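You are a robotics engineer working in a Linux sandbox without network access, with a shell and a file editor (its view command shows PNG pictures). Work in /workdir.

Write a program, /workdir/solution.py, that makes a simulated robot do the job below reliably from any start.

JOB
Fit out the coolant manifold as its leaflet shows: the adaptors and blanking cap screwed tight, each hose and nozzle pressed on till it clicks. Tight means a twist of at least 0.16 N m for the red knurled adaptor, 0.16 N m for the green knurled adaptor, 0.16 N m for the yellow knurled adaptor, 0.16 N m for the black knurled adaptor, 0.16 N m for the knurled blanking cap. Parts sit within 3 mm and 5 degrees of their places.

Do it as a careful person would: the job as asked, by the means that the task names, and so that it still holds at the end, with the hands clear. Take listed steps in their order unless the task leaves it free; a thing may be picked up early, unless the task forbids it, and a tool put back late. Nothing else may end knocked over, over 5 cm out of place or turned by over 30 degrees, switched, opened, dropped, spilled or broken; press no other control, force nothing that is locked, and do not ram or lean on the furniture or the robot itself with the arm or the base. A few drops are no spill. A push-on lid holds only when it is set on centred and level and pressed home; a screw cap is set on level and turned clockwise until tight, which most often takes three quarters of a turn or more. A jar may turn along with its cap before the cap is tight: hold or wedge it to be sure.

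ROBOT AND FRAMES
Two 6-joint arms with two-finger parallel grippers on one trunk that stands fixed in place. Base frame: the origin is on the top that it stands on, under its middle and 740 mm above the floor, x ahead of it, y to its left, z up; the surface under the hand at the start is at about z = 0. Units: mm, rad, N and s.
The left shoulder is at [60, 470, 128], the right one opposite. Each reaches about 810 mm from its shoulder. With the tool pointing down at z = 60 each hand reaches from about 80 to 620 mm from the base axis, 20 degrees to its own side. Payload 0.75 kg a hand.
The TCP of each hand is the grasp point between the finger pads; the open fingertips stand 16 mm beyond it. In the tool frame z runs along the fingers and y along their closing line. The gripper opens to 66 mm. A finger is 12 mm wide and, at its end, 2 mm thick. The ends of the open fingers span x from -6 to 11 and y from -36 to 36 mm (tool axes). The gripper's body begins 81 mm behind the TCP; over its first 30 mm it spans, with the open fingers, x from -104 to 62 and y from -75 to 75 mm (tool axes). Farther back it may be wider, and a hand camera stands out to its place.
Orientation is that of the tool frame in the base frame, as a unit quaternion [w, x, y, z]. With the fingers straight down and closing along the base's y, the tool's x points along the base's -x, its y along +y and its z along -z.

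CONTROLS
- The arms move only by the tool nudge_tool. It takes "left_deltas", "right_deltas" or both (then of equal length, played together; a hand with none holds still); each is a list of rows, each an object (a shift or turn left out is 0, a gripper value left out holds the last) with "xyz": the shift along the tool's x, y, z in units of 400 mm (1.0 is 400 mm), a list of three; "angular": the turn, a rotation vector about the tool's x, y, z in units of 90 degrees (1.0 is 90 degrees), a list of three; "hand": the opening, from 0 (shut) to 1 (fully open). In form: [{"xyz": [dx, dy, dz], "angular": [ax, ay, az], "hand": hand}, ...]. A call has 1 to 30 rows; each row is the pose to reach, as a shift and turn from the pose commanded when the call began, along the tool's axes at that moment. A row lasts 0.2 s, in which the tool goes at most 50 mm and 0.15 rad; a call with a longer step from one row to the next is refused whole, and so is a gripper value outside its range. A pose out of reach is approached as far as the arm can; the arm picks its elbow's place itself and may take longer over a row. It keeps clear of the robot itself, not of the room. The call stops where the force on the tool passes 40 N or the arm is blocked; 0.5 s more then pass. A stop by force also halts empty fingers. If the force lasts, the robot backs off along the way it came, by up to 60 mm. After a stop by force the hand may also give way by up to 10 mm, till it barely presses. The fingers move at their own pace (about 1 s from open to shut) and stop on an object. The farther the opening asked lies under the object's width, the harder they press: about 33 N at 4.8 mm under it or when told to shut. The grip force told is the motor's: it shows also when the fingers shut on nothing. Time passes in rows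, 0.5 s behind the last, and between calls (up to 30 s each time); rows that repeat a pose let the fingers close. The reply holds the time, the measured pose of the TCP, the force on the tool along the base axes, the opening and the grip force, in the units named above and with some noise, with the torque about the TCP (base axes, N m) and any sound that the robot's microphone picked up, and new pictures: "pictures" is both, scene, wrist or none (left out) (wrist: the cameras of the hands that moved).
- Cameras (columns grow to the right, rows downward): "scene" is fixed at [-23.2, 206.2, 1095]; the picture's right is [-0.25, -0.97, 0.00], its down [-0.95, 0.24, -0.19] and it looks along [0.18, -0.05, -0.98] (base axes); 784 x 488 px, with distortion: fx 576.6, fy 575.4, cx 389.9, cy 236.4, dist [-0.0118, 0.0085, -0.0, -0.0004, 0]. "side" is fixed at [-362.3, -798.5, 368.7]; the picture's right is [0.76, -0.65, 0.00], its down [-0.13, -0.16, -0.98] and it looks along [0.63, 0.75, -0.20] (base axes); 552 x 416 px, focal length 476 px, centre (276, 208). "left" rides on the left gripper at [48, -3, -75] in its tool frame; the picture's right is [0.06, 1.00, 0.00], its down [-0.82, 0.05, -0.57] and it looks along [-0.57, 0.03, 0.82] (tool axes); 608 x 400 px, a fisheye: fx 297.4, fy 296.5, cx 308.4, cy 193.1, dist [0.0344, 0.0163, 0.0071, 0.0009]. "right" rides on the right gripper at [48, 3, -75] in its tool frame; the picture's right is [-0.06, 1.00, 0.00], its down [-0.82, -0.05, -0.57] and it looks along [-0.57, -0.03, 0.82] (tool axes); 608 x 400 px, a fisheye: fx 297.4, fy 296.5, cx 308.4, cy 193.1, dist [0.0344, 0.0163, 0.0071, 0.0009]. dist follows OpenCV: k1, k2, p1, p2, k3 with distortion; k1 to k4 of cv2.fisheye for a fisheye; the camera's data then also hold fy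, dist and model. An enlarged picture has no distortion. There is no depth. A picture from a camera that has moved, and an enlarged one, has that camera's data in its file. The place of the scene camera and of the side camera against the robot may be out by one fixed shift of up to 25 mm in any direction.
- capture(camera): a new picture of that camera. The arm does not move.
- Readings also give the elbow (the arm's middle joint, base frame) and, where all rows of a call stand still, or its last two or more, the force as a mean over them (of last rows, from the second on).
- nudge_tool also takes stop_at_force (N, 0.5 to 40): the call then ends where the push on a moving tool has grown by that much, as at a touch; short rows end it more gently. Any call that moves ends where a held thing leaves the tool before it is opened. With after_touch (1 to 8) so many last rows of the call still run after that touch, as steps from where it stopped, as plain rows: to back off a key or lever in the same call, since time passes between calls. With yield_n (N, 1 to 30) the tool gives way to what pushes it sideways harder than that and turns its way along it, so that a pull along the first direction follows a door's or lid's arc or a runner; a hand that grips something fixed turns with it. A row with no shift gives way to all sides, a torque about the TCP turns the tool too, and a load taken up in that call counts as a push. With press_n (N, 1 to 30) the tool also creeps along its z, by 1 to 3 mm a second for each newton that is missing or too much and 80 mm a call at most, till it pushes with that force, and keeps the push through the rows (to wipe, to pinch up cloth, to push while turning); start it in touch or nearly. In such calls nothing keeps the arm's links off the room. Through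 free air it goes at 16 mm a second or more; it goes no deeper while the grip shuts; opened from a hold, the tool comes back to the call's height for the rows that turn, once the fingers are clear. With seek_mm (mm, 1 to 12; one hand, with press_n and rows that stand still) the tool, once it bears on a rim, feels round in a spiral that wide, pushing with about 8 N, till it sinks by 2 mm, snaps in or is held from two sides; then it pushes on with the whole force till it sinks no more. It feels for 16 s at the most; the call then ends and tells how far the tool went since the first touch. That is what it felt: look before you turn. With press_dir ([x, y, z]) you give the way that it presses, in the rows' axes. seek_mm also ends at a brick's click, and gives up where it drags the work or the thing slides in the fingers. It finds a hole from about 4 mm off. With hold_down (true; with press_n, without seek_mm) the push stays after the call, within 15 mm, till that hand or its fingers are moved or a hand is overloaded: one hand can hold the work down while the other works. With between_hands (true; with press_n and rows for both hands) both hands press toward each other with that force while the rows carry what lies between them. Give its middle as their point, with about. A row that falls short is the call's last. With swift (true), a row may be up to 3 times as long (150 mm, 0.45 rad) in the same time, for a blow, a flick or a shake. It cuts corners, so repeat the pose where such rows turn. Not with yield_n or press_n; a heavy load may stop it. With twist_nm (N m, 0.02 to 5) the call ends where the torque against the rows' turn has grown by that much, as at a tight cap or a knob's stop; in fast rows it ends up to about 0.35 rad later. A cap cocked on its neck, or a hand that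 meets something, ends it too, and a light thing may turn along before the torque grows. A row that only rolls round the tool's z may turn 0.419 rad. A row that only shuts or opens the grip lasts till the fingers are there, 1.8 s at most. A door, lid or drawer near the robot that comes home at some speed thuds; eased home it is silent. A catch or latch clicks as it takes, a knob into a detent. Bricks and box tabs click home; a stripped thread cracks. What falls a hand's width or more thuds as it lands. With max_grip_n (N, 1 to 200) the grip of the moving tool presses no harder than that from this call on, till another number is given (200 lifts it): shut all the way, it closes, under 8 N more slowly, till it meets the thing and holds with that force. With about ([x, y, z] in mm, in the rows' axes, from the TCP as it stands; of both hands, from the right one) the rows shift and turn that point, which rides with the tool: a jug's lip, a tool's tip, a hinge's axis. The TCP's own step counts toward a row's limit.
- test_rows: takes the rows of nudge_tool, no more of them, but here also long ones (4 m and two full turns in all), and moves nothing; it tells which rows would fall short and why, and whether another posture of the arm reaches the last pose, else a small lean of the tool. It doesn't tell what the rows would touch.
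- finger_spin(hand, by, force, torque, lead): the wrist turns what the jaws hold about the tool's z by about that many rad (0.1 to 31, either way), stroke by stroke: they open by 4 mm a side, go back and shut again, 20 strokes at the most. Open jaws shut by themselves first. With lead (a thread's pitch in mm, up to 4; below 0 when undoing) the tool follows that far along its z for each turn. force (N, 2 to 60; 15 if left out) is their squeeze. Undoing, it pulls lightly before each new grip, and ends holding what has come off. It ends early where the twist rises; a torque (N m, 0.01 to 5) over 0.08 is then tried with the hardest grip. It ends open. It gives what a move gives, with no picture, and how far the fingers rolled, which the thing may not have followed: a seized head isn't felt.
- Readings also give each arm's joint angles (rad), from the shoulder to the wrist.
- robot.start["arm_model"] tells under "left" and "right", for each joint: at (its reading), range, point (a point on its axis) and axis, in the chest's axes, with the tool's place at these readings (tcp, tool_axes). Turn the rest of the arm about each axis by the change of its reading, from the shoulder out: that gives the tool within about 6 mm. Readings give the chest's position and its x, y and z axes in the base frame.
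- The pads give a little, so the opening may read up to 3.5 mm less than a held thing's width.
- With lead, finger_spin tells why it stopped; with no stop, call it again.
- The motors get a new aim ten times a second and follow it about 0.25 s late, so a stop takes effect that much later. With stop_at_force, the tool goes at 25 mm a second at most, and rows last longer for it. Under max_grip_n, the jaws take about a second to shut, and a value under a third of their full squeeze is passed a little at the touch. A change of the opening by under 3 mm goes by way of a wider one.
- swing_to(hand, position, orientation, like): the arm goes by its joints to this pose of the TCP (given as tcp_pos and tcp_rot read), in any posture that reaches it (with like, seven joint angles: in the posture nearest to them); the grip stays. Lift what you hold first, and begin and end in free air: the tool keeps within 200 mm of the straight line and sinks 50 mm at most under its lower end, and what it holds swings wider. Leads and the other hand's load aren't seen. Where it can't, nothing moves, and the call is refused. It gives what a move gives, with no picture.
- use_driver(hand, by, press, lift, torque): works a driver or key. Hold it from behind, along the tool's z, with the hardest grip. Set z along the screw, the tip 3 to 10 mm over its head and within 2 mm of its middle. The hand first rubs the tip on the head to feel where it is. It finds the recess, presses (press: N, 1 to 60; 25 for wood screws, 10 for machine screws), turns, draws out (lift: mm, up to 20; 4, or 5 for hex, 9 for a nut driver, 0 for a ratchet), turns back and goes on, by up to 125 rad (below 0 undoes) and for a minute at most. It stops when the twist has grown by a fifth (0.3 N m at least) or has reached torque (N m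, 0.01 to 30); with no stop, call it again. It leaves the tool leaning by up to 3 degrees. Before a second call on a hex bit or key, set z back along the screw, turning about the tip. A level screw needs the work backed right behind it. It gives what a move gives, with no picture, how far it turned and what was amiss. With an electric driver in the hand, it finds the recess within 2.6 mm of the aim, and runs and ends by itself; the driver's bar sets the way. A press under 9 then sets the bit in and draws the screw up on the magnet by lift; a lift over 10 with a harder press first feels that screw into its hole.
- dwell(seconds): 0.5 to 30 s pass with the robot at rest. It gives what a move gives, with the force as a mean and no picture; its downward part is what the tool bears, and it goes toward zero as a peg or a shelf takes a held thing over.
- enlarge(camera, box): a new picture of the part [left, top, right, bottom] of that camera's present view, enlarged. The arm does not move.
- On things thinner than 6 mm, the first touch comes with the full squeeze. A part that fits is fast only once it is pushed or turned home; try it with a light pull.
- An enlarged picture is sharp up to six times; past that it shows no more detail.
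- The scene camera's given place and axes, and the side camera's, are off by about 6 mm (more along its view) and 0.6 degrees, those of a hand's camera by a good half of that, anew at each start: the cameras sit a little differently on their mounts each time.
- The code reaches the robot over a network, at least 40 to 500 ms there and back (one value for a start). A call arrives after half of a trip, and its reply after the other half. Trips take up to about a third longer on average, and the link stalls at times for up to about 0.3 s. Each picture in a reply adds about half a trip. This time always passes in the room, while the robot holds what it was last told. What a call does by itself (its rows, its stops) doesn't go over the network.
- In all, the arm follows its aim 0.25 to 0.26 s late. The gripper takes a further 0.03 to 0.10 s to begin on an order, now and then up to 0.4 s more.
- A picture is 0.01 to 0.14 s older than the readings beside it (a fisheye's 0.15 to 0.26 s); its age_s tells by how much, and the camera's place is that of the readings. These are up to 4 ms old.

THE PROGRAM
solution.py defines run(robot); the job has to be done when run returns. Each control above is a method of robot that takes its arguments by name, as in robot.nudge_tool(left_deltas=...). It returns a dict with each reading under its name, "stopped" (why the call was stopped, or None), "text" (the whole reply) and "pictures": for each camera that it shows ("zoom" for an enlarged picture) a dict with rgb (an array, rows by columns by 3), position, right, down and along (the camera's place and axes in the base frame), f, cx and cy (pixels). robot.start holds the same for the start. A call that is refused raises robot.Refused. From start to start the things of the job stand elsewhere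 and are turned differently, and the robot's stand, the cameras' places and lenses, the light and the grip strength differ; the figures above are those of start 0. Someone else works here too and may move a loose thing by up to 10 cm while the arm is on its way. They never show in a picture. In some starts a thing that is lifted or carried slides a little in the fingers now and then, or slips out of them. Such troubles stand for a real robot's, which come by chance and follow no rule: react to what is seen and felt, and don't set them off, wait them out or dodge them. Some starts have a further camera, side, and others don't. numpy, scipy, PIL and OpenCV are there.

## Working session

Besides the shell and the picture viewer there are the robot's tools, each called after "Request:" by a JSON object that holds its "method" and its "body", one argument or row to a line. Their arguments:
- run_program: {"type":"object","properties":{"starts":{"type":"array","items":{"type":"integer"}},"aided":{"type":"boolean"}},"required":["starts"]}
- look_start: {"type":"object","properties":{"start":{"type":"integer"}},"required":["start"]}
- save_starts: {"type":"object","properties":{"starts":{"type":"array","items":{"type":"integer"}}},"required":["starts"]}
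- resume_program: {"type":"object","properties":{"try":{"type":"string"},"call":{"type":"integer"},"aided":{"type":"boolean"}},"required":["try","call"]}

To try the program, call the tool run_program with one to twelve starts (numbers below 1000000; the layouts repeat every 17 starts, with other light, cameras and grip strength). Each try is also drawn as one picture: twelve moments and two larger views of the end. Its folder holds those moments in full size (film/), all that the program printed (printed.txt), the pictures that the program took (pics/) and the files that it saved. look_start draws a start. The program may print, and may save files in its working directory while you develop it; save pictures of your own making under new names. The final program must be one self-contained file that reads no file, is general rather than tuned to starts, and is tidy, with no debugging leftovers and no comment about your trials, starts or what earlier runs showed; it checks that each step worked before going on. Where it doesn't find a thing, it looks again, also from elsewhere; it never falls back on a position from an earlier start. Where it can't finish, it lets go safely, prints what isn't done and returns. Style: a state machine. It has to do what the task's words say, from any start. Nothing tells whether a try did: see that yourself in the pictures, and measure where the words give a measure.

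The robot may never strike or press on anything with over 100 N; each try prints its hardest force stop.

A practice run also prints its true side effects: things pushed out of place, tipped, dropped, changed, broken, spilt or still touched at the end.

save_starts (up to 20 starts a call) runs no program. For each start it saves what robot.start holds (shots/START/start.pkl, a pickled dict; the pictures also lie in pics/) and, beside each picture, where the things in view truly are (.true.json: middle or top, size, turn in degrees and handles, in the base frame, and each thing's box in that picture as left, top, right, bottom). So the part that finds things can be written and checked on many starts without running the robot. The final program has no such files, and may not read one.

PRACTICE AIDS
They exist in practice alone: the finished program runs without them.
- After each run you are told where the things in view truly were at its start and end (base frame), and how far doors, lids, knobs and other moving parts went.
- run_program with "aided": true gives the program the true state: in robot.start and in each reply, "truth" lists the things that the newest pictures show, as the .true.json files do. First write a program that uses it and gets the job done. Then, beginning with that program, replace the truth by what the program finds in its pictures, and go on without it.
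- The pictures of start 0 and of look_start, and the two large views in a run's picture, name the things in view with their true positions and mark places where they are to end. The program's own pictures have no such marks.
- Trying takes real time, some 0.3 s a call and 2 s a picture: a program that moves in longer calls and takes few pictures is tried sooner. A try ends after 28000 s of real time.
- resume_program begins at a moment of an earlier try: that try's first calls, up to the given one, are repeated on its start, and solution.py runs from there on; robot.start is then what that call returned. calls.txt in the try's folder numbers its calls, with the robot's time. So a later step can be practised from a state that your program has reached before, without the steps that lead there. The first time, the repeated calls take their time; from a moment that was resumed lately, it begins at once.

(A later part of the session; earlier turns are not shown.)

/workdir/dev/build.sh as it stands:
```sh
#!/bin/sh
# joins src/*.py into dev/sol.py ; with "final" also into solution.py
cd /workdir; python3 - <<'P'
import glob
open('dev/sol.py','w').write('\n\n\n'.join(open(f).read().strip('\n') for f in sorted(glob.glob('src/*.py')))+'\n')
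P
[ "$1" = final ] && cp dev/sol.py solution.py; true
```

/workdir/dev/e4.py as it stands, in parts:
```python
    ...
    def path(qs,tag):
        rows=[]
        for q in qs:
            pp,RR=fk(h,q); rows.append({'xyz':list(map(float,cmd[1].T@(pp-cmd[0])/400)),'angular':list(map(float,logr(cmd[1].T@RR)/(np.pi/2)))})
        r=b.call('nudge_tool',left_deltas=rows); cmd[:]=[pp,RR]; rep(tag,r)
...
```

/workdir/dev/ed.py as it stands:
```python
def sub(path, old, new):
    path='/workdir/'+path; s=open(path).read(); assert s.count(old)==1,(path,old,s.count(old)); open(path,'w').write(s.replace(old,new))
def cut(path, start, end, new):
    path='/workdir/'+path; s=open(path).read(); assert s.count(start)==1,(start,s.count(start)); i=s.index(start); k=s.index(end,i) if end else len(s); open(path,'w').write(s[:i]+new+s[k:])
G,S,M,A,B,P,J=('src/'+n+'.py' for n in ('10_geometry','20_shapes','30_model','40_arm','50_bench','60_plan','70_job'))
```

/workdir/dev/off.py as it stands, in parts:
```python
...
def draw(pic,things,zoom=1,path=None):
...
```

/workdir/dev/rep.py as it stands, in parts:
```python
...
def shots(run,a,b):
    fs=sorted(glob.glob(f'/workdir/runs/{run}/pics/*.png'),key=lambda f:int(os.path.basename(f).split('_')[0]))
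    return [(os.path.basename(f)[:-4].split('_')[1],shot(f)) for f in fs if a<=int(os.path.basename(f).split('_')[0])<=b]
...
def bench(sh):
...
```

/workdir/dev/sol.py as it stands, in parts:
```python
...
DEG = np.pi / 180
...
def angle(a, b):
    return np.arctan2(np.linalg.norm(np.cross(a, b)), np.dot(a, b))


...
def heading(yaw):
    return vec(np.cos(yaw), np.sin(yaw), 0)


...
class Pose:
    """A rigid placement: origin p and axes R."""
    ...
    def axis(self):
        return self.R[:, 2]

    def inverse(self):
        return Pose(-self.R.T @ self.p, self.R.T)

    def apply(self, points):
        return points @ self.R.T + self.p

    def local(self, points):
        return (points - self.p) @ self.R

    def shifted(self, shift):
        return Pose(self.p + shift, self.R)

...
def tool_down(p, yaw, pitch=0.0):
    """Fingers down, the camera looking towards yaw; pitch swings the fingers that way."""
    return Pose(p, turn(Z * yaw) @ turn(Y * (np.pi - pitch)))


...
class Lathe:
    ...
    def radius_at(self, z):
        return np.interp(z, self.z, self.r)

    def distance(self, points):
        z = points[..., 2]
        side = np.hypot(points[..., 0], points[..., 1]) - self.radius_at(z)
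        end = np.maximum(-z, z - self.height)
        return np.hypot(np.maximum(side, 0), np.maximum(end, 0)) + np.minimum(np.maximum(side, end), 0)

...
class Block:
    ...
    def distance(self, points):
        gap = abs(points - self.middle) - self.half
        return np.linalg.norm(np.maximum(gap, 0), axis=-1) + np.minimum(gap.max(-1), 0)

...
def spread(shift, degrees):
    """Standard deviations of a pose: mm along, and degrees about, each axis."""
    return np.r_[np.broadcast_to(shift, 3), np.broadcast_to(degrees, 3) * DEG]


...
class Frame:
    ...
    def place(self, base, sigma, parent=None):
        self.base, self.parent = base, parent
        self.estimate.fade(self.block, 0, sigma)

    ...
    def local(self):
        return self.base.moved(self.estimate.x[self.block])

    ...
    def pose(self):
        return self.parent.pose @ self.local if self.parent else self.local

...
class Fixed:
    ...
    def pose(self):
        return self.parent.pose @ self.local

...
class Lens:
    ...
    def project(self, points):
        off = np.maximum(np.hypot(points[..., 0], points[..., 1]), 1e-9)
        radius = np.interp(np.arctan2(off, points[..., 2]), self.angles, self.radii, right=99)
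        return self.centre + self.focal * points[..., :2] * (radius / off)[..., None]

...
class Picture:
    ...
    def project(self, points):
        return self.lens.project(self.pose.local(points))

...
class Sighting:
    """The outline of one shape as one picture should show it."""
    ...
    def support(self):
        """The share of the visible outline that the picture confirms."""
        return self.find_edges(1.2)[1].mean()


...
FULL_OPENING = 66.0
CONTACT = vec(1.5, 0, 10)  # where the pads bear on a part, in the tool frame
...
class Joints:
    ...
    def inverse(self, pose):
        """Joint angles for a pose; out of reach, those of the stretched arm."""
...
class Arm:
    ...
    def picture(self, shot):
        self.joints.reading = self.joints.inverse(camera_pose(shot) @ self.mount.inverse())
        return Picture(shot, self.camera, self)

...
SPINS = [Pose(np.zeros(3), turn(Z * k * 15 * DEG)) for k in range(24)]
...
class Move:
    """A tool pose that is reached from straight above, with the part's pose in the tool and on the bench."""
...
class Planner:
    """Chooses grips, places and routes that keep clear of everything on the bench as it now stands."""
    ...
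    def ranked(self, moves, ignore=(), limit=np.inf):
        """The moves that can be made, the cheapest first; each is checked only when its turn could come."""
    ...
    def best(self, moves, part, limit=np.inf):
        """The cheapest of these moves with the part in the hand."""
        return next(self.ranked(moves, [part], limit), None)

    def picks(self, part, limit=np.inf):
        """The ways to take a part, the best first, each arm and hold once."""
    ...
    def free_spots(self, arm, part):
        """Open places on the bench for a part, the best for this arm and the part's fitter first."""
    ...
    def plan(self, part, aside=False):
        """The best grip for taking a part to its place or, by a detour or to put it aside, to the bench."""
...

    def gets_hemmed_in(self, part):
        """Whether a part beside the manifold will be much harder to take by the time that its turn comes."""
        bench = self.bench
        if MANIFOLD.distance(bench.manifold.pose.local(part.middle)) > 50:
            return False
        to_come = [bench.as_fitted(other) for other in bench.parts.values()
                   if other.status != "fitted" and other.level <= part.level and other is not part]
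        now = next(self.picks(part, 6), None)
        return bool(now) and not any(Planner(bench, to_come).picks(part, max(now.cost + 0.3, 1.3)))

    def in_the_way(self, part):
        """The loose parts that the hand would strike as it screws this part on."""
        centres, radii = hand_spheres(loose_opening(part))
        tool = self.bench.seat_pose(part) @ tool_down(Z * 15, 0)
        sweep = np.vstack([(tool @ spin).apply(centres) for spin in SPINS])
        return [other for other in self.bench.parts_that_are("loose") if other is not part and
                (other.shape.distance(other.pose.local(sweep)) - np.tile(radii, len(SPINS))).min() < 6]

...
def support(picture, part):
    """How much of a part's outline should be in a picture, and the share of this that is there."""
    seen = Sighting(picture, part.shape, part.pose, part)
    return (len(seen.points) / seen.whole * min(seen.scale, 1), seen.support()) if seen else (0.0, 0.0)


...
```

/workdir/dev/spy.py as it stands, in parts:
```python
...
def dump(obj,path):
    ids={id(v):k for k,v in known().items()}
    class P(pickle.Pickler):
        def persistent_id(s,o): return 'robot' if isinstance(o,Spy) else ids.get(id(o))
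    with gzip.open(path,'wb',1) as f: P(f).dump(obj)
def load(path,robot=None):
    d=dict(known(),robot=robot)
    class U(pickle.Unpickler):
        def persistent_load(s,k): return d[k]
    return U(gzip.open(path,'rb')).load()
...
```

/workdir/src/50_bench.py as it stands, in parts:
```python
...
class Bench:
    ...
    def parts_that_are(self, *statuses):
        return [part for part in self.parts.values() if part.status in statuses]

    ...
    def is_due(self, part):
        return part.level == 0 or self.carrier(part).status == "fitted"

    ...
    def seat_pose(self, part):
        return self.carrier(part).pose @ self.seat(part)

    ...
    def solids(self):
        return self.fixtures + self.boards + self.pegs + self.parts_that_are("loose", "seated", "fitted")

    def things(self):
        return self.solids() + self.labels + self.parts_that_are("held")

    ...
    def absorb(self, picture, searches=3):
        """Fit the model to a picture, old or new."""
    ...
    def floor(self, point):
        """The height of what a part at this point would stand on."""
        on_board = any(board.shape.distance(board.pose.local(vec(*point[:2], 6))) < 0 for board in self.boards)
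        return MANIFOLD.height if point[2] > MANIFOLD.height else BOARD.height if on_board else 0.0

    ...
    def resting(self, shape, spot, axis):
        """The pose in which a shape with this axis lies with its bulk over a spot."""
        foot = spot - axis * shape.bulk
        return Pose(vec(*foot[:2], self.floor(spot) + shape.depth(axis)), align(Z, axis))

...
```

View /workdir/v/a.png

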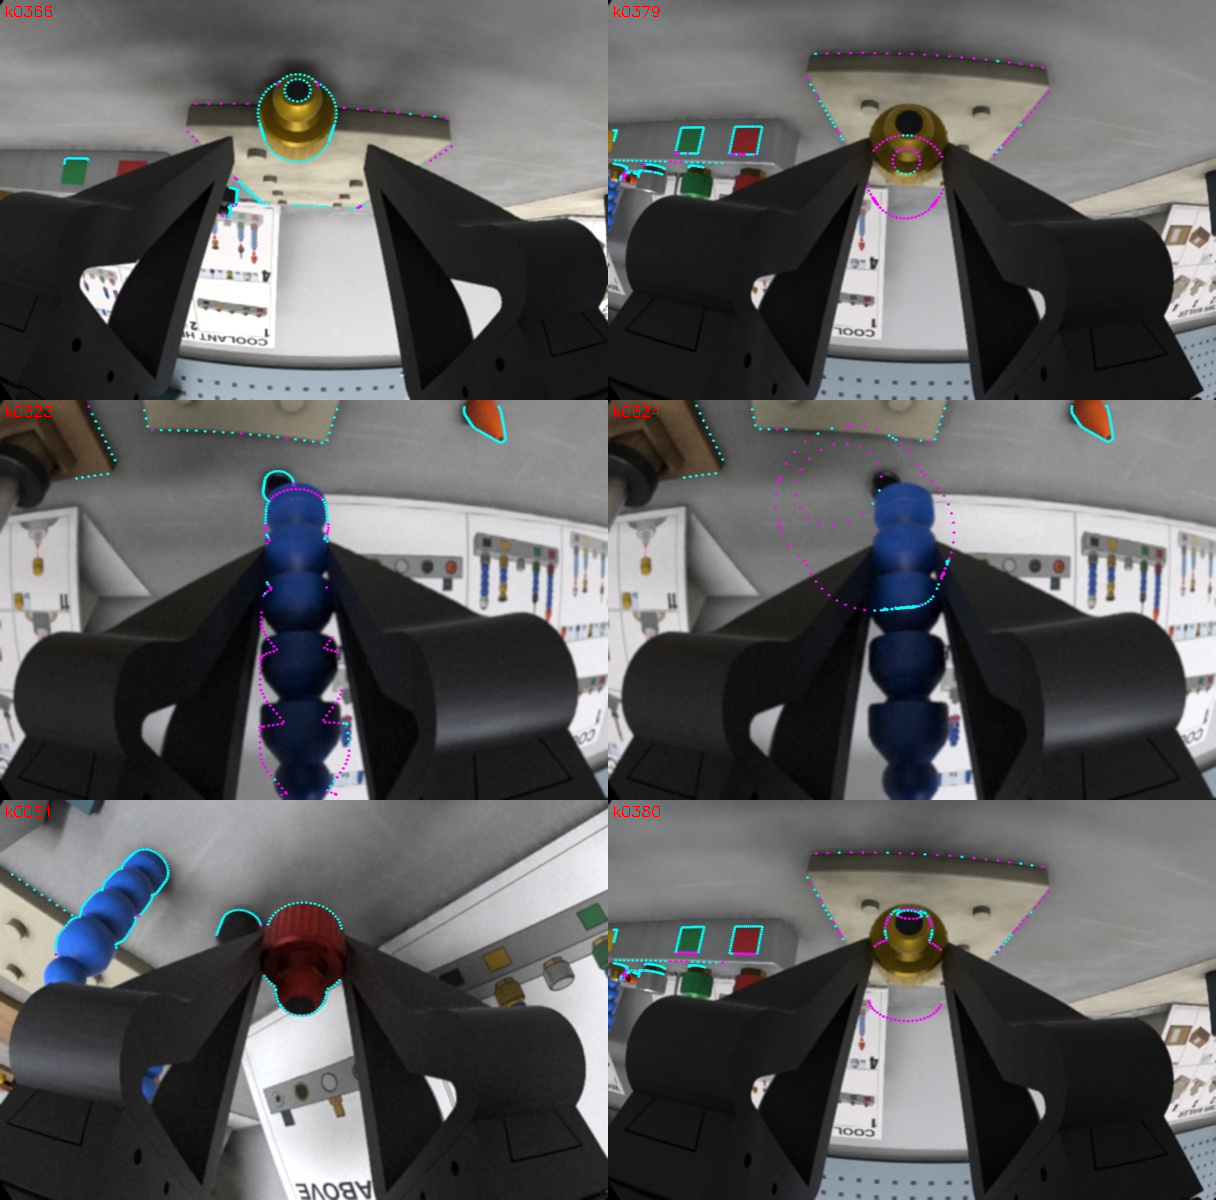

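```bash
cd /workdir; ls runs/041_start81/state*.gz | tr '\n' ' '; ls runs/041_start81/pics | awk -F_ '$1>262 && $1<326' | grep png | tr '\n' ' '; cat > dev/t8.py <<'P'
import sys; sys.path.insert(0,'/workdir/dev')
from rep import *
import spy
job,truth=spy.load('/workdir/runs/041_start81/state0324.gz'); b=job.bench; cap=b.parts['blanking cap']
print(cap.pose.p,cap.pose.axis,cap.tries,truth['blanking cap'])
pl=Planner(b); t=time.time()
for k in itertools.islice(pl.picks(cap),8): print(k.arm.name,k.cost,k.slant/DEG,k.opening,np.arctan2(-k.local.axis[0],-k.local.axis[2])/DEG)
print(pl.plan(cap),time.time()-t, pl.in_the_way(cap))
ims=[]
for kind,s in shots('041_start81',270,324):
    if kind in('left','right'):
        a=b.arms[kind=='right']; p=a.picture(s); b.absorb(p); se=Sighting(p,cap.shape,cap.pose,cap)
        if se and se.scale>.9:
            u=p.project(cap.middle).astype(int); im=draw(p,b.things(),4); im=np.pad(im,((200,200),(200,200),(0,0))); ims.append(im[u[1]*4:u[1]*4+400,u[0]*4:u[0]*4+400]); print(se.scale,se.support())
ims=ims[-6:]; ims+=[0*ims[0]]*(6-len(ims))
cv2.imwrite('/workdir/v/a.png',np.vstack([np.hstack(ims[:3]),np.hstack(ims[3:])]))
P
python3 dev/t8.py
```

```text
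runs/041_start81/state0057.gz runs/041_start81/state0151.gz runs/041_start81/state0244.gz runs/041_start81/state0324.gz runs/041_start81/state0355.gz runs/041_start81/state0434.gz runs/041_start81/state0523.gz runs/041_start81/state0568.gz runs/041_start81/state0608.gz runs/041_start81/state0721.gz runs/041_start81/state0753.gz runs/041_start81/state0792.gz runs/041_start81/state0834.gz runs/041_start81/state0878.gz runs/041_start81/state0898.gz runs/041_start81/state0929.gz runs/041_start81/state0962.gz runs/041_start81/state0998.gz runs/041_start81/state1017.gz runs/041_start81/state1053.gz runs/041_start81/state1070.gz runs/041_start81/state1109.gz runs/041_start81/state1129.gz 278_left.png 285_left.png 287_left.png 296_left.png 301_scene.png 302_zoom.png 303_zoom.png 304_zoom.png 305_zoom.png 306_zoom.png 307_zoom.png 310_left.png 312_left.png 314_left.png 316_left.png 320_left.png 322_left.png [ 352.8 -165.    14.9] [-0.7  0.7 -0.3] 1 {'name': 'knurled blanking cap', 'centre': [345.0, -151.0, 13.0], 'size': [26.0, 26.0, 18.0], 'yaw': 49.0, 'tilt': 89, 'foot_top_z': [-4.0, 30.0]}
(None, None) 0.7162866592407227 []
0.9093204396187728 0.6179898479138648
```

View /workdir/v/a.png

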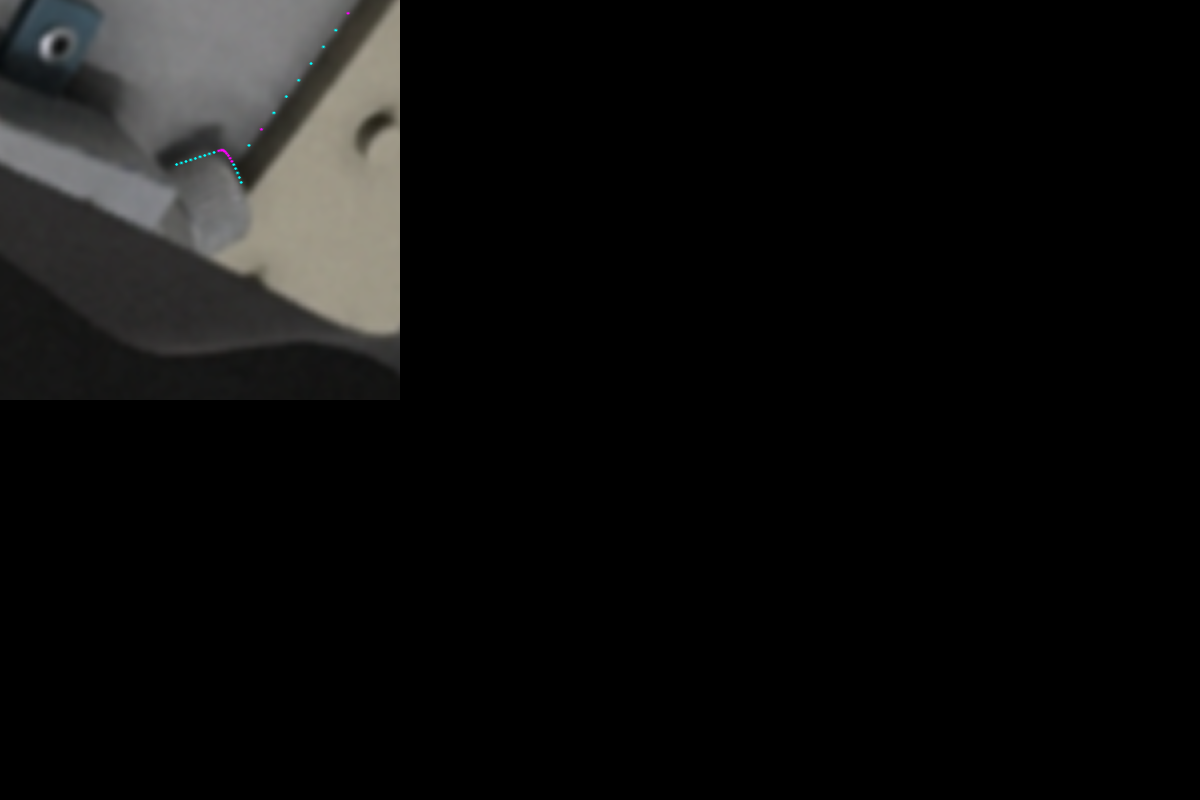

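```bash
cd /workdir; ls runs/041_start81/pics | awk -F_ '$1>300 && $1<380' | grep png | tr '\n' ' '; grep -n "CONTACT =\|def hand_spheres" -A22 src/30_model.py src/40_arm.py src/10_geometry.py | cut -c1-170 | head -70; cat > dev/t8.py <<'P'
import sys; sys.path.insert(0,'/workdir/dev')
from rep import *
import spy
job,truth=spy.load('/workdir/runs/041_start81/state0324.gz'); b=job.bench; cap=b.parts['blanking cap']
ims=[]; pics=[]
for kind,s in shots('041_start81',308,362):
    if kind in('left','right'):
        a=b.arms[kind=='right']; p=a.picture(s); cap.status='lost'; b.absorb(p); cap.status='loose'; se=Sighting(p,cap.shape,cap.pose,cap); pics.append(p)
        if se and se.scale>.9:
            u=p.project(cap.middle).astype(int); im=draw(p,b.things(),4); im=np.pad(im,((200,200),(200,200),(0,0))); ims.append(im[u[1]*4:u[1]*4+400,u[0]*4:u[0]*4+400]); print(se.scale,se.support())
spy.dump((b,pics),'/tmp/b81cap.gz')
ims=ims[-6:]; ims+=[0*ims[0]]*(6-len(ims))
cv2.imwrite('/workdir/v/a.png',np.vstack([np.hstack(ims[:3]),np.hstack(ims[3:])]))
P
python3 dev/t8.py
```

```text
301_scene.png 302_zoom.png 303_zoom.png 304_zoom.png 305_zoom.png 306_zoom.png 307_zoom.png 310_left.png 312_left.png 314_left.png 316_left.png 320_left.png 322_left.png 326_right.png 328_right.png 330_right.png 332_right.png 336_right.png 338_right.png 340_right.png 344_right.png 346_right.png 350_left.png 352_left.png 354_left.png 359_right.png 361_right.png 363_right.png 369_right.png 371_right.png src/40_arm.py:11:CONTACT = vec(1.5, 0, 10)  # where the pads bear on a part, in the tool frame
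src/40_arm.py-12-
src/40_arm.py-13-# A finger's cross-sections along the tool's z: its extent in x, and in y beyond half the opening.
src/40_arm.py-14-FINGER_Z = vec(-81, -50, -15, 0, 16)
src/40_arm.py-15-FINGER_X = vec(-32, -27, -12, -7, -1.5), vec(34, 30, 16, 12, 7.6)
src/40_arm.py-16-FINGER_Y = vec(8, 5.6, 2.5, 1.2, 0), vec(38, 32, 16, 9, 2)
src/40_arm.py-17-
src/40_arm.py-18-
src/40_arm.py-19-def finger_section(z):
src/40_arm.py-20-    return [np.interp(z, FINGER_Z, side) for side in FINGER_X + FINGER_Y]
src/40_arm.py-21-
src/40_arm.py-22-
src/40_arm.py-23-def inside_fingers(points, opening):
src/40_arm.py-24-    x, y, z = points[..., 0], abs(points[..., 1]) - opening / 2, points[..., 2]
src/40_arm.py-25-    back, front, inner, outer = finger_section(z)
src/40_arm.py-26-    return (z < 18.5) & (x > back - 2) & (x < front + 2) & (y > inner - 1.5) & (y < outer + 2)
src/40_arm.py-27-
src/40_arm.py-28-
src/40_arm.py-29-@functools.lru_cache(64)
src/40_arm.py:30:def hand_spheres(opening):
src/40_arm.py-31-    """The fingers as bare points and the gripper's body and cameras as spheres, in the tool frame."""
src/40_arm.py-32-    rows = []
src/40_arm.py-33-    for z in (16, 11, 6, 0, -7, -15, -23, -32, -41, -50, -65):
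src/40_arm.py-34-        back, front, inner, outer = finger_section(z)
src/40_arm.py-35-        rows += [(x, side * (opening / 2 + y), z, 0) for side in (-1, 1) for y in (inner, outer)
src/40_arm.py-36-                 for x in np.linspace(back, front, 3 if z > -20 else 5)]
src/40_arm.py-37-    rows += [(x, y, -94, 14) for x in (-20, 0, 20) for y in np.linspace(-62, 62, 7)]
src/40_arm.py-38-    rows += [(50, y, z, 15) for y in (-12, 12) for z in (-79, -100)]
src/40_arm.py-39-    rows += [(x, y, z, 17) for x in (-88, -65, -42) for y in (-12, 12) for z in (-110, -135)]
src/40_arm.py-40-    rows += [(0, 0, z, 42) for z in (-125, -160, -200)]
src/40_arm.py-41-    rows = np.array(rows, float)
src/40_arm.py-42-    return rows[:, :3], rows[:, 3]
src/40_arm.py-43-
src/40_arm.py-44-
src/40_arm.py-45-class Joints:
src/40_arm.py-46-    """An arm's kinematics; as a frame, the tool's pose from the joint readings and their unknown offsets."""
src/40_arm.py-47-
src/40_arm.py-48-    def __init__(self, estimate, shoulder):
src/40_arm.py-49-        self.estimate, self.shoulder, self.reading = estimate, shoulder, None
src/40_arm.py-50-        self.block = estimate.reserve(vec(1.5, 1.5, 1.5, 2.5, 2.5, 2.5) * DEG)
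src/40_arm.py-51-
src/40_arm.py-52-    @property
0.9104403879048567 0.6128892806255275
1.1625974131095058 0.5642971231379545
1.2182477118770483 0.5684772671938545
0.9637488037252042 0.19951301222432927
1.2616995629525563 0.5914939308878826
1.1504065927225169 0.382621798015164
1.3839310873110722 0.45805057421600653
1.636975495041207 0.30153268775283537
1.6121277460963686 0.3776482196839379
```

View /workdir/v/a.png

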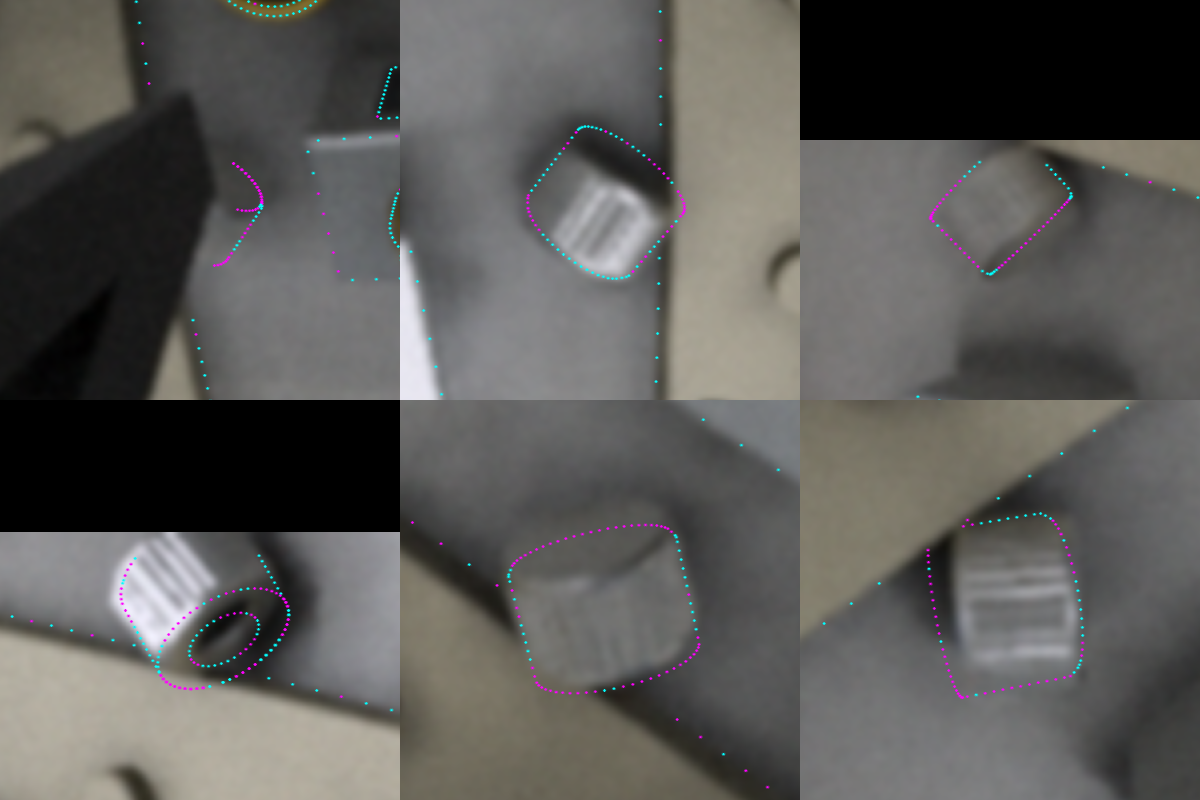

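```bash
cd /workdir; cat > dev/rolled.py <<'P'
# parts dropped near their way and rolled till they touch something: is there a plan?
import sys,glob,time; sys.path.insert(0,'/workdir/dev')
import spy; from sol import *
np.set_printoptions(precision=0,suppress=True)
def cases(seed,n):
    rng=np.random.default_rng(seed); files=sorted(glob.glob('/workdir/runs/041_*/state*.gz'))
    while n:
        f=files[rng.integers(len(files))]; job,_=spy.load(f); b=job.bench
        due=[p for p in b.parts_that_are('loose') if b.is_due(p)]
        if not due: continue
        part=min(due,key=lambda p:p.level+rng.random()*.9); sh=part.shape
        spot=(part.middle+(b.seat_pose(part).p-part.middle)*rng.random())*(X+Y)+rng.normal(0,25,3)*(X+Y)
        yaw=rng.random()*2*np.pi; axis=heading(yaw)*np.sin(sh.lying*DEG)+Z*np.cos(sh.lying*DEG)
        pl=Planner(b); pose=b.resting(sh,spot+Z*6,axis)
        pts=np.vstack([np.array([heading(a) for a in np.arange(24)*np.pi/12])*sh.radius_at(z)+Z*z for z in np.linspace(0,sh.height,int(sh.height/4)+2)])
        def gap(pose):
            q=pose.apply(pts); return min(t.shape.distance(t.pose.local(q)).min() for t in b.solids() if t is not part and not (t in b.boards and b.floor(spot+Z*6)>0))
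        if gap(pose)<.3: continue
        step=heading(yaw+np.pi/2); touched=None
        for k in range(int(rng.exponential(60))):
            if gap(pose.shifted(step))<.3:
                q=pose.apply(pts); t=min((t for t in b.solids() if t is not part and not (t in b.boards and b.floor(spot+Z*6)>0)),key=lambda t:t.shape.distance(t.pose.local(q)).min())
                touched='board' if t in b.boards else 'peg' if t in b.pegs else 'manifold' if t is b.manifold else 'part' if isinstance(t,Part) else 'fixture'; break
            pose=pose.shifted(step)
        if b.floor(pose.apply(sh.middle)*(X+Y)+Z*6)!=b.floor(spot+Z*6): continue
        part.place(pose,spread(1,1)); part.tries=1; n-=1
        yield job,part,touched
if __name__=='__main__':
    import collections; C=collections.Counter()
    for job,part,touched in cases(int(sys.argv[1]),int(sys.argv[2])):
        b=job.bench; t=time.time(); ok=Planner(b).plan(part)[0]
        if not ok:
            near=[o for o in b.parts_that_are('loose') if o is not part and np.linalg.norm(o.middle-part.middle)<90]
            for o in near: o.status='lost'
            ok=near and Planner(b).plan(part)[0]
            if not ok and hasattr(Planner,'pinch'): ok=Planner(b).pinch(part); C['pinch',bool(ok)]+=1
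        C[touched,bool(ok)]+=1
        if not ok: print(part.name,touched,part.middle,'mf',b.manifold.pose.local(part.middle),'yaw %.0f'%(np.arctan2(part.pose.axis[1],part.pose.axis[0])/DEG),'picks',len(list(Planner(b).picks(part))),flush=True)
    print(sorted(C.items(),key=str))
P
export OMP_NUM_THREADS=1 OPENBLAS_NUM_THREADS=1; (timeout 560 python3 dev/rolled.py 1 60 > /tmp/a.txt 2>&1 & timeout 560 python3 dev/rolled.py 2 60 > /tmp/b.txt 2>&1; wait); cat /tmp/a.txt /tmp/b.txt
```

```text
blanking cap manifold [250.  61.  13.] mf [-37. -11.  13.] yaw -128 picks 0
stub nozzle manifold [ 302. -106.   10.] mf [ -33. -123.   10.] yaw -57 picks 0
cone nozzle board [ 410. -143.    8.] mf [  74. -211.    8.] yaw 102 picks 0
cone nozzle fixture [391.   6.   8.] mf [ 55. -10.   8.] yaw 100 picks 0
blanking cap manifold [ 322. -133.   13.] mf [ -12. -149.   13.] yaw -5 picks 0
black adaptor manifold [305.  25.  13.] mf [-35.   6.  13.] yaw -52 picks 0
black adaptor None [371.  80.  13.] mf [38. 57. 13.] yaw 112 picks 0
cone nozzle manifold [255. 127.   8.] mf [-31.  55.   8.] yaw -86 picks 0
needle nozzle board [ 487. -179.    8.] mf [ 152. -194.    8.] yaw 95 picks 0
cone nozzle fixture [498. -16.   8.] mf [158. -36.   8.] yaw -59 picks 0
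stub nozzle manifold [302. -43.  10.] mf [ -34. -112.   10.] yaw -102 picks 0
[(('board', False), 2), (('board', True), 4), (('fixture', False), 2), (('fixture', True), 4), (('manifold', False), 6), (('manifold', True), 6), (('part', True), 2), (('peg', True), 1), ((None, False), 1), ((None, True), 32)]
stub nozzle board [ 225. -168.   10.] mf [-109. -186.   10.] yaw -94 picks 0
green adaptor board [466. 140.  13.] mf [128. 126.  13.] yaw -13 picks 0
cone nozzle manifold [296. -44.   8.] mf [-41. -64.   8.] yaw -132 picks 0
medium hose manifold [377.  93.  11.] mf [44. 70. 11.] yaw 64 picks 0
stub nozzle None [ 319. -137.   10.] mf [ -16. -154.   10.] yaw 65 picks 0
cone nozzle None [408. -17.   8.] mf [ 72. -32.   8.] yaw 179 picks 0
stub nozzle manifold [303. -80.  10.] mf [ -32. -103.   10.] yaw -77 picks 0
cone nozzle manifold [308. -76.   8.] mf [-31. -95.   8.] yaw -64 picks 0
[(('board', False), 2), (('board', True), 1), (('fixture', True), 6), (('manifold', False), 4), (('manifold', True), 3), (('part', True), 1), (('peg', True), 3), ((None, False), 2), ((None, True), 38)]
```

```bash
cd /workdir; python3 - <<'P'
import sys; sys.path.insert(0,'dev')
from ed import *
sub(P,'''    def gets_hemmed_in(self''','''    def pinches(self, part):
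        """Grips from all sides on a part's bulk, also shallow ones and ones from end to end."""
        bulk, steps = part.pose.apply(Z * part.shape.bulk), np.arange(-40, 41)
        for yaw in np.arange(24) * 15 * DEG:
            across = heading(yaw + np.pi / 2)
            chord = steps[part.shape.distance(part.pose.local(bulk + np.outer(steps, across))) < 1]
            askew = abs(np.sin(2 * angle(across, part.pose.axis)))
            for pitch, short, room in itertools.product(np.arange(-45, 46, 15) * DEG, (0, 2, 4), (18, 9)):
                tool = tool_down(bulk + across * chord.mean(), yaw, pitch) @ Pose(-CONTACT - Z * short)
                if np.ptp(chord) + room < FULL_OPENING:
                    for arm in self.bench.arms:
                        yield Move(arm, tool.inverse() @ part.pose, part.pose, np.ptp(chord) + room, askew + short / 3)

    def pinch(self, part):
        """For a part that lies where no proper hold fits: a pinch, and an open place to shift it to."""
        lying = part.pose.shifted(-part.middle * (X + Y) - Z * self.bench.floor(part.middle))
        for pick in itertools.islice(self.ranked(self.pinches(part)), 8):
            put = self.best((Move(pick.arm, pick.local, Pose(spot) @ spin @ lying, pick.opening, cost)
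                             for spot, cost in self.free_spots(pick.arm, part) for spin in SPINS[::2]), part)
            if put:
                return pick, put
        return None, None

    def gets_hemmed_in(self''')
sub('dev/rolled.py',"ok=Planner(b).pinch(part); C['pinch',bool(ok)]+=1","ok=Planner(b).pinch(part)[0]; C['pinch',bool(ok)]+=1; ok and print('   pinch',part.name,touched,'cost %.1f slant %.0f open %.0f angle %.0f'%(ok.cost,ok.slant/DEG,ok.opening,angle(ok.local.axis,Y)/DEG))")
P
dev/build.sh; export OMP_NUM_THREADS=1 OPENBLAS_NUM_THREADS=1; (timeout 560 python3 dev/rolled.py 1 60 > /tmp/a.txt 2>&1 & timeout 560 python3 dev/rolled.py 2 60 > /tmp/b.txt 2>&1; wait); cat /tmp/a.txt /tmp/b.txt
```

```text
   pinch blanking cap manifold cost 1.9 slant 15 open 42 angle 38
   pinch stub nozzle manifold cost 2.1 slant 30 open 46 angle 28
   pinch cone nozzle board cost 2.6 slant 0 open 49 angle 158
   pinch cone nozzle fixture cost 2.3 slant 30 open 43 angle 57
   pinch blanking cap manifold cost 1.8 slant 30 open 38 angle 5
   pinch black adaptor manifold cost 3.0 slant 30 open 50 angle 157
   pinch black adaptor None cost 1.5 slant 0 open 50 angle 158
   pinch cone nozzle manifold cost 3.4 slant 30 open 50 angle 19
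   pinch needle nozzle board cost 1.6 slant 0 open 44 angle 42
   pinch cone nozzle fixture cost 3.1 slant 30 open 48 angle 144
   pinch stub nozzle manifold cost 2.4 slant 30 open 46 angle 25
[(('board', True), 6), (('fixture', True), 6), (('manifold', True), 12), (('part', True), 2), (('peg', True), 1), (('pinch', True), 11), ((None, True), 33)]
   pinch stub nozzle board cost 1.2 slant 0 open 46 angle 156
   pinch green adaptor board cost 0.7 slant 0 open 50 angle 178
   pinch cone nozzle manifold cost 2.6 slant 30 open 46 angle 46
   pinch medium hose manifold cost 4.7 slant 45 open 30 angle 94
   pinch stub nozzle None cost 2.0 slant 30 open 41 angle 67
   pinch cone nozzle None cost 1.7 slant 0 open 41 angle 117
   pinch stub nozzle manifold cost 3.3 slant 45 open 46 angle 155
   pinch cone nozzle manifold cost 3.3 slant 30 open 47 angle 32
[(('board', True), 3), (('fixture', True), 6), (('manifold', True), 7), (('part', True), 1), (('peg', True), 3), (('pinch', True), 8), ((None, True), 40)]
```

```bash
cd /workdir; for f in runs/0{33,40,41}_*/log.txt; do awk -v f=$f '/\] CHOOSE/{if(p)c++;p=1;next}{p=0}END{if(c)print f,c}' $f; done; grep -n "didn't click" -B16 runs/041_start91/log.txt | cut -c1-200; echo; grep -h "inhand" runs/0{33,40,41}_*/log.txt | sed -E 's/.* s([0-9.]+) inhand.*/\1/' | sort -n | awk '{a[int($1*10)]++}END{for(k=0;k<10;k++)print k/10,a[k]}'; grep "inhand" runs/0{33,40,41}_*/log.txt | grep -E " s0\.([0-4]|5[0-4])" | cut -c1-190
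```

```text
runs/041_start81/log.txt 9
212-[543 894]   look v1.00 s0.97 err[ 1.  -1.2  0.8] tilt 0.2/0 z30 
213-[545 898]   settle1.5 n2 [-1.6 -1.5 61. ] -> [ 0.  -0.8 -1.1] ax0.3
214-[546 898]   look v1.00 s0.98 err[ 0.8 -1.2  0.9] tilt 0.2/0 z30 
215-[546 898] GRASP medium hose
216-[552 904]   lower n6 [ 0.3  0.7 -0.5] ax0.9 [16.9 11.1  8.5  7.2  4.5  2.3 -0. ]
217-[553 905]   settle0.7 n1 [ 0.3  0.7 -0.5] -> [-0.1  0.1 -0.4] ax0.8
218-[556 909]   look v0.75 s0.84 inhand [ 3.7  0.2 18.3] d[ 0.1  0.2 -0.4] ax[-13.4   0.2] err[0.6 0.4 1.1] tilt 1.2/0 z105 
219-[556 909]  opening 20.0
220-[556 909] CARRY medium hose
221-[559 917]   look v0.76 s0.66 inhand [ 3.8  0.2 18.3] d[0.1 0.1 0. ] ax[-13.5   0.2] err[-0.7 -0.6  0.9] tilt 0.3/1 z138 
222-[559 917] SEAT medium hose
223-[561 920]   settle2 n2 [-0.6  2.2 21.6] -> [ 0.  -0.6 -2.6] ax0.4
224-[562 920]   look v0.77 s0.66 inhand [ 4.   0.2 18.3] d[0.2 0.  0. ] ax[-13.9   0.3] err[-0.9 -1.1  0.4] tilt 0.8/0 z115 
225-[564 922]   settle0.6 n2 [-0.6 -0.1  0.1] -> [ 0.4 -0.5  0.9] ax0.4
226-[577 933]   lower n13 [ 0.1 -0.7  5.1] ax0.7 [25.9 24.7 23.3 22.7 19.5 12.9 10.8 10.5 10.3  9.5  7.   5.3  5.3  5.3]
227-[577 933] SNAP medium hose
228:[581 944] TROUBLE it didn't click on
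229:[581 944] PRINT snap, medium hose: it didn't click on

0 
0.1 1
0.2 8
0.3 8
0.4 10
0.5 23
0.6 68
0.7 197
0.8 419
0.9 482
runs/033_start47/log.txt:[925 1350]   look v0.62 s0.53 inhand [ 0.5  0.4 18.3] d[0.3 0.1 0.4] ax[-0.3 -0.3] err[-1.1 -1.5  1.9] tilt 1.7/1 z191 
runs/033_start48/log.txt:[907 1413]   look v0.64 s0.43 inhand [ 1.8  0.1 17.1] d[-0.3  0.1 -0. ] ax[ 0.2 -0. ] err[2.9 0.4 0.6] tilt 0.8/1 z62 
runs/033_start48/log.txt:[908 1413]   look v0.66 s0.47 inhand [ 1.7  0.1 17.2] d[-0.1  0.   0.1] ax[ 0.4 -0. ] err[3.3 0.4 0.8] tilt 1.0/1 z62 
runs/033_start54/log.txt:[565 864]   look v0.63 s0.49 inhand [12.5  0.1 30.5] d[-0.4  0.1 -0.1] ax[-28.5  -0. ] err[-0.4 -0.3  0.5] tilt 0.6/1 z151 
runs/040_start75/log.txt:[632 927]   look v0.65 s0.47 inhand [13.1 -0.1 30.7] d[ 0.2 -0.1  0.5] ax[-28.9   0.6] err[2.5 0.  1. ] tilt 0.6/0 z154 
runs/040_start79/log.txt:[660 1072]   look v0.59 s0.47 inhand [11.4 -0.  28.1] d[-0.   0.   0.2] ax[-28.   -0.1] err[ 0.3 -0.1 -0.7] tilt 0.1/0 z162 
runs/040_start79/log.txt:[662 1074]   look v0.59 s0.49 inhand [11.3  0.  28.2] d[-0.1  0.   0.1] ax[-28.  -0.] err[-0.5 -0.2 -0.5] tilt 3.2/3 z135 
runs/040_start81/log.txt:[553 856]   look v0.67 s0.50 inhand [ 3.1  0.1 17.4] d[-0.7  0.1 -0.6] ax[-14.2   0.2] err[-0.6 -2.9  1. ] tilt 0.3/1 z70 
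runs/040_start81/log.txt:[558 862]   look v0.67 s0.54 inhand [ 3.1  0.1 17.1] d[ 0.1 -0.  -0.1] ax[-13.5   0.4] err[-0.9 -1.9  2.5] tilt 2.0/1 z108 
runs/040_start81/log.txt:[673 994]   look v0.64 s0.46 inhand [12.  -0.2 31.7] d[-1.  -0.2  0.7] ax[-27.7   0.6] err[-1.6 -1.9  0.4] tilt 0.6/1 z149 
runs/040_start82/log.txt:[866 1540]   look v0.61 s0.50 inhand [ 1.4  0.2 19.4] d[-0.   0.   0.5] ax[-0.4  0.1] err[-0.6 -2.8  1.2] tilt 0.3/1 z66 
runs/040_start82/log.txt:[902 1597]   look v0.60 s0.54 inhand [ 0.6 -0.  17.4] d[ 0.1 -0.   0.4] ax[-2.6  0.4] err[-0.5  0.6 -0. ] tilt 3.8/7 z195 
runs/041_start103/log.txt:[588 1021]   look v0.84 s0.51 inhand [ 8.4  0.1 16.3] d[ 0.   0.1 -0.5] ax[-40.3  -0.4] err[ 0.1  0.1 -0.1] tilt 2.5/4 z156 
runs/041_start103/log.txt:[591 1025]   look v0.84 s0.47 inhand [ 8.4  0.2 16.1] d[-0.   0.1 -0.2] ax[-40.4  -0.5] err[0.1 0.7 0.3] tilt 2.2/1 z129 
runs/041_start81/log.txt:[623 1075]   look v0.65 s0.25 inhand [14.2  0.1 31. ] d[ 0.7  0.1 -0.3] ax[-25.2   0.9] err[-5.5 -1.3  6.4] tilt 3.1/1 z147 
runs/041_start81/log.txt:[624 1075]   look v0.83 s0.46 inhand [-13.9   0.7  29.4] d[-0.9  0.7 -0.3] ax[35.  -0.6] err[-22.6  -3.7  -7.9] tilt 66.9/1 z148 
runs/041_start81/log.txt:[627 1085]   look v0.85 s0.24 inhand [-14.6   1.1  29.4] d[-0.7  0.4  0. ] ax[36.2 -0.6] err[15.7 12.2 17. ] tilt 2.5/66 z137 
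runs/041_start81/log.txt:[628 1085]   look v1.00 s0.32 inhand [-12.8   0.9  34.8] d[-2.5  0.2  3. ] ax[26.3 -0.6] err[11.6  8.9 12.8] tilt 9.4/66 z137 
runs/041_start81/log.txt:[631 1092]   look v1.00 s0.26 inhand [-10.6   0.7  31.4] d[-0.2 -0.1 -0.3] ax[26.9 -0.7] err[16.5  2.1 13.9] tilt 0.3/57 z83 
runs/041_start81/log.txt:[632 1092]   look v0.82 s0.36 inhand [-5.5  0.3 36.7] d[ 1.7 -0.4  3.5] ax[16.3 -1.1] err[14.   2.7 10.7] tilt 11.3/57 z83 
runs/041_start81/log.txt:[635 1097]   look v0.83 s0.31 inhand [-4.8  0.5 34.9] d[ 2.3 -0.2  1.7] ax[17.  -0.8] err[13.8 -5.7 10.4] tilt 2.4/49 z88 
runs/041_start81/log.txt:[636 1097]   look v0.66 s0.22 inhand [-3.9  0.9 37.5] d[-0.9  0.1  3.1] ax[ 5.9 -0.4] err[ 6.7 -2.4  7. ] tilt 13.8/49 z88 
runs/041_start81/log.txt:[640 1107]   look v0.58 s0.30 inhand [-2.4  0.8 35.1] d[0.6 0.1 0.7] ax[7.3 0.5] err[-9.2  2.8  9.3] tilt 2.0/39 z93 
runs/041_start81/log.txt:[641 1107]   look v0.63 s0.27 inhand [-1.7  0.6 35.5] d[-0.4 -0.1  0.9] ax[ 2.9 -0.7] err[-6.1  1.6  7.8] tilt 6.5/39 z94 
runs/041_start91/log.txt:[584 949]   look v0.75 s0.48 inhand [ 4.6  0.3 17.7] d[ 0.6  0.  -0.6] ax[-18.9   0.3] err[-0.9 -2.6  0.3] tilt 5.3/12 z77 
runs/041_start95/log.txt:[379 753]   look v0.85 s0.10 inhand [-9.8 -0.1 16.8] d[-0.5 -0.1 -0.3] ax[40.4  0.1] err[-2.9 -0.7 12.2] tilt 88.9/88 z51 
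runs/041_start95/log.txt:[380 753]   look v0.70 s0.32 inhand [-11.    0.1   9.7] d[0.1 0.1 2.6] ax[57.3  0. ] err[-3.5  0.3  6.4] tilt 134.3/88 z52 
runs/041_start95/log.txt:[383 761]   look v0.72 s0.26 inhand [-11.3   0.1   9.3] d[-0.2  0.1  2.2] ax[57.3  0. ] err[ 5.  -3.1  5. ] tilt 89.6/42 z44 
runs/041_start95/log.txt:[384 761]   look v0.71 s0.32 inhand [-12.2   0.1  22. ] d[-1.1  0.1 14.8] ax[55.4  0. ] err[ 6.2 -3.6 -3.4] tilt 73.4/42 z44 
runs/041_start95/log.txt:[387 765]   look v0.70 s0.28 inhand [-11.2   0.    9.6] d[0. 0. 2.] ax[57.3  0. ] err[ 5.  -3.3  5.9] tilt 88.8/44 z51 
runs/041_start95/log.txt:[388 765]   look v0.70 s0.33 inhand [-11.9   0.1  20.6] d[-0.8  0.1 13. ] ax[55.4  0. ] err[ 6.1 -3.4 -2.4] tilt 75.3/44 z52 
runs/041_start95/log.txt:[391 770]   look v0.70 s0.27 inhand [-11.2   0.    9.4] d[0.  0.  1.8] ax[57.3  0. ] err[ 4.9 -2.8  5.3] tilt 89.8/45 z59 
runs/041_start95/log.txt:[392 770]   look v0.70 s0.33 inhand [-11.7   0.1  20.2] d[-0.6  0.1 12.6] ax[55.4  0. ] err[ 5.9 -3.2 -1.7] tilt 76.0/45 z59 
```

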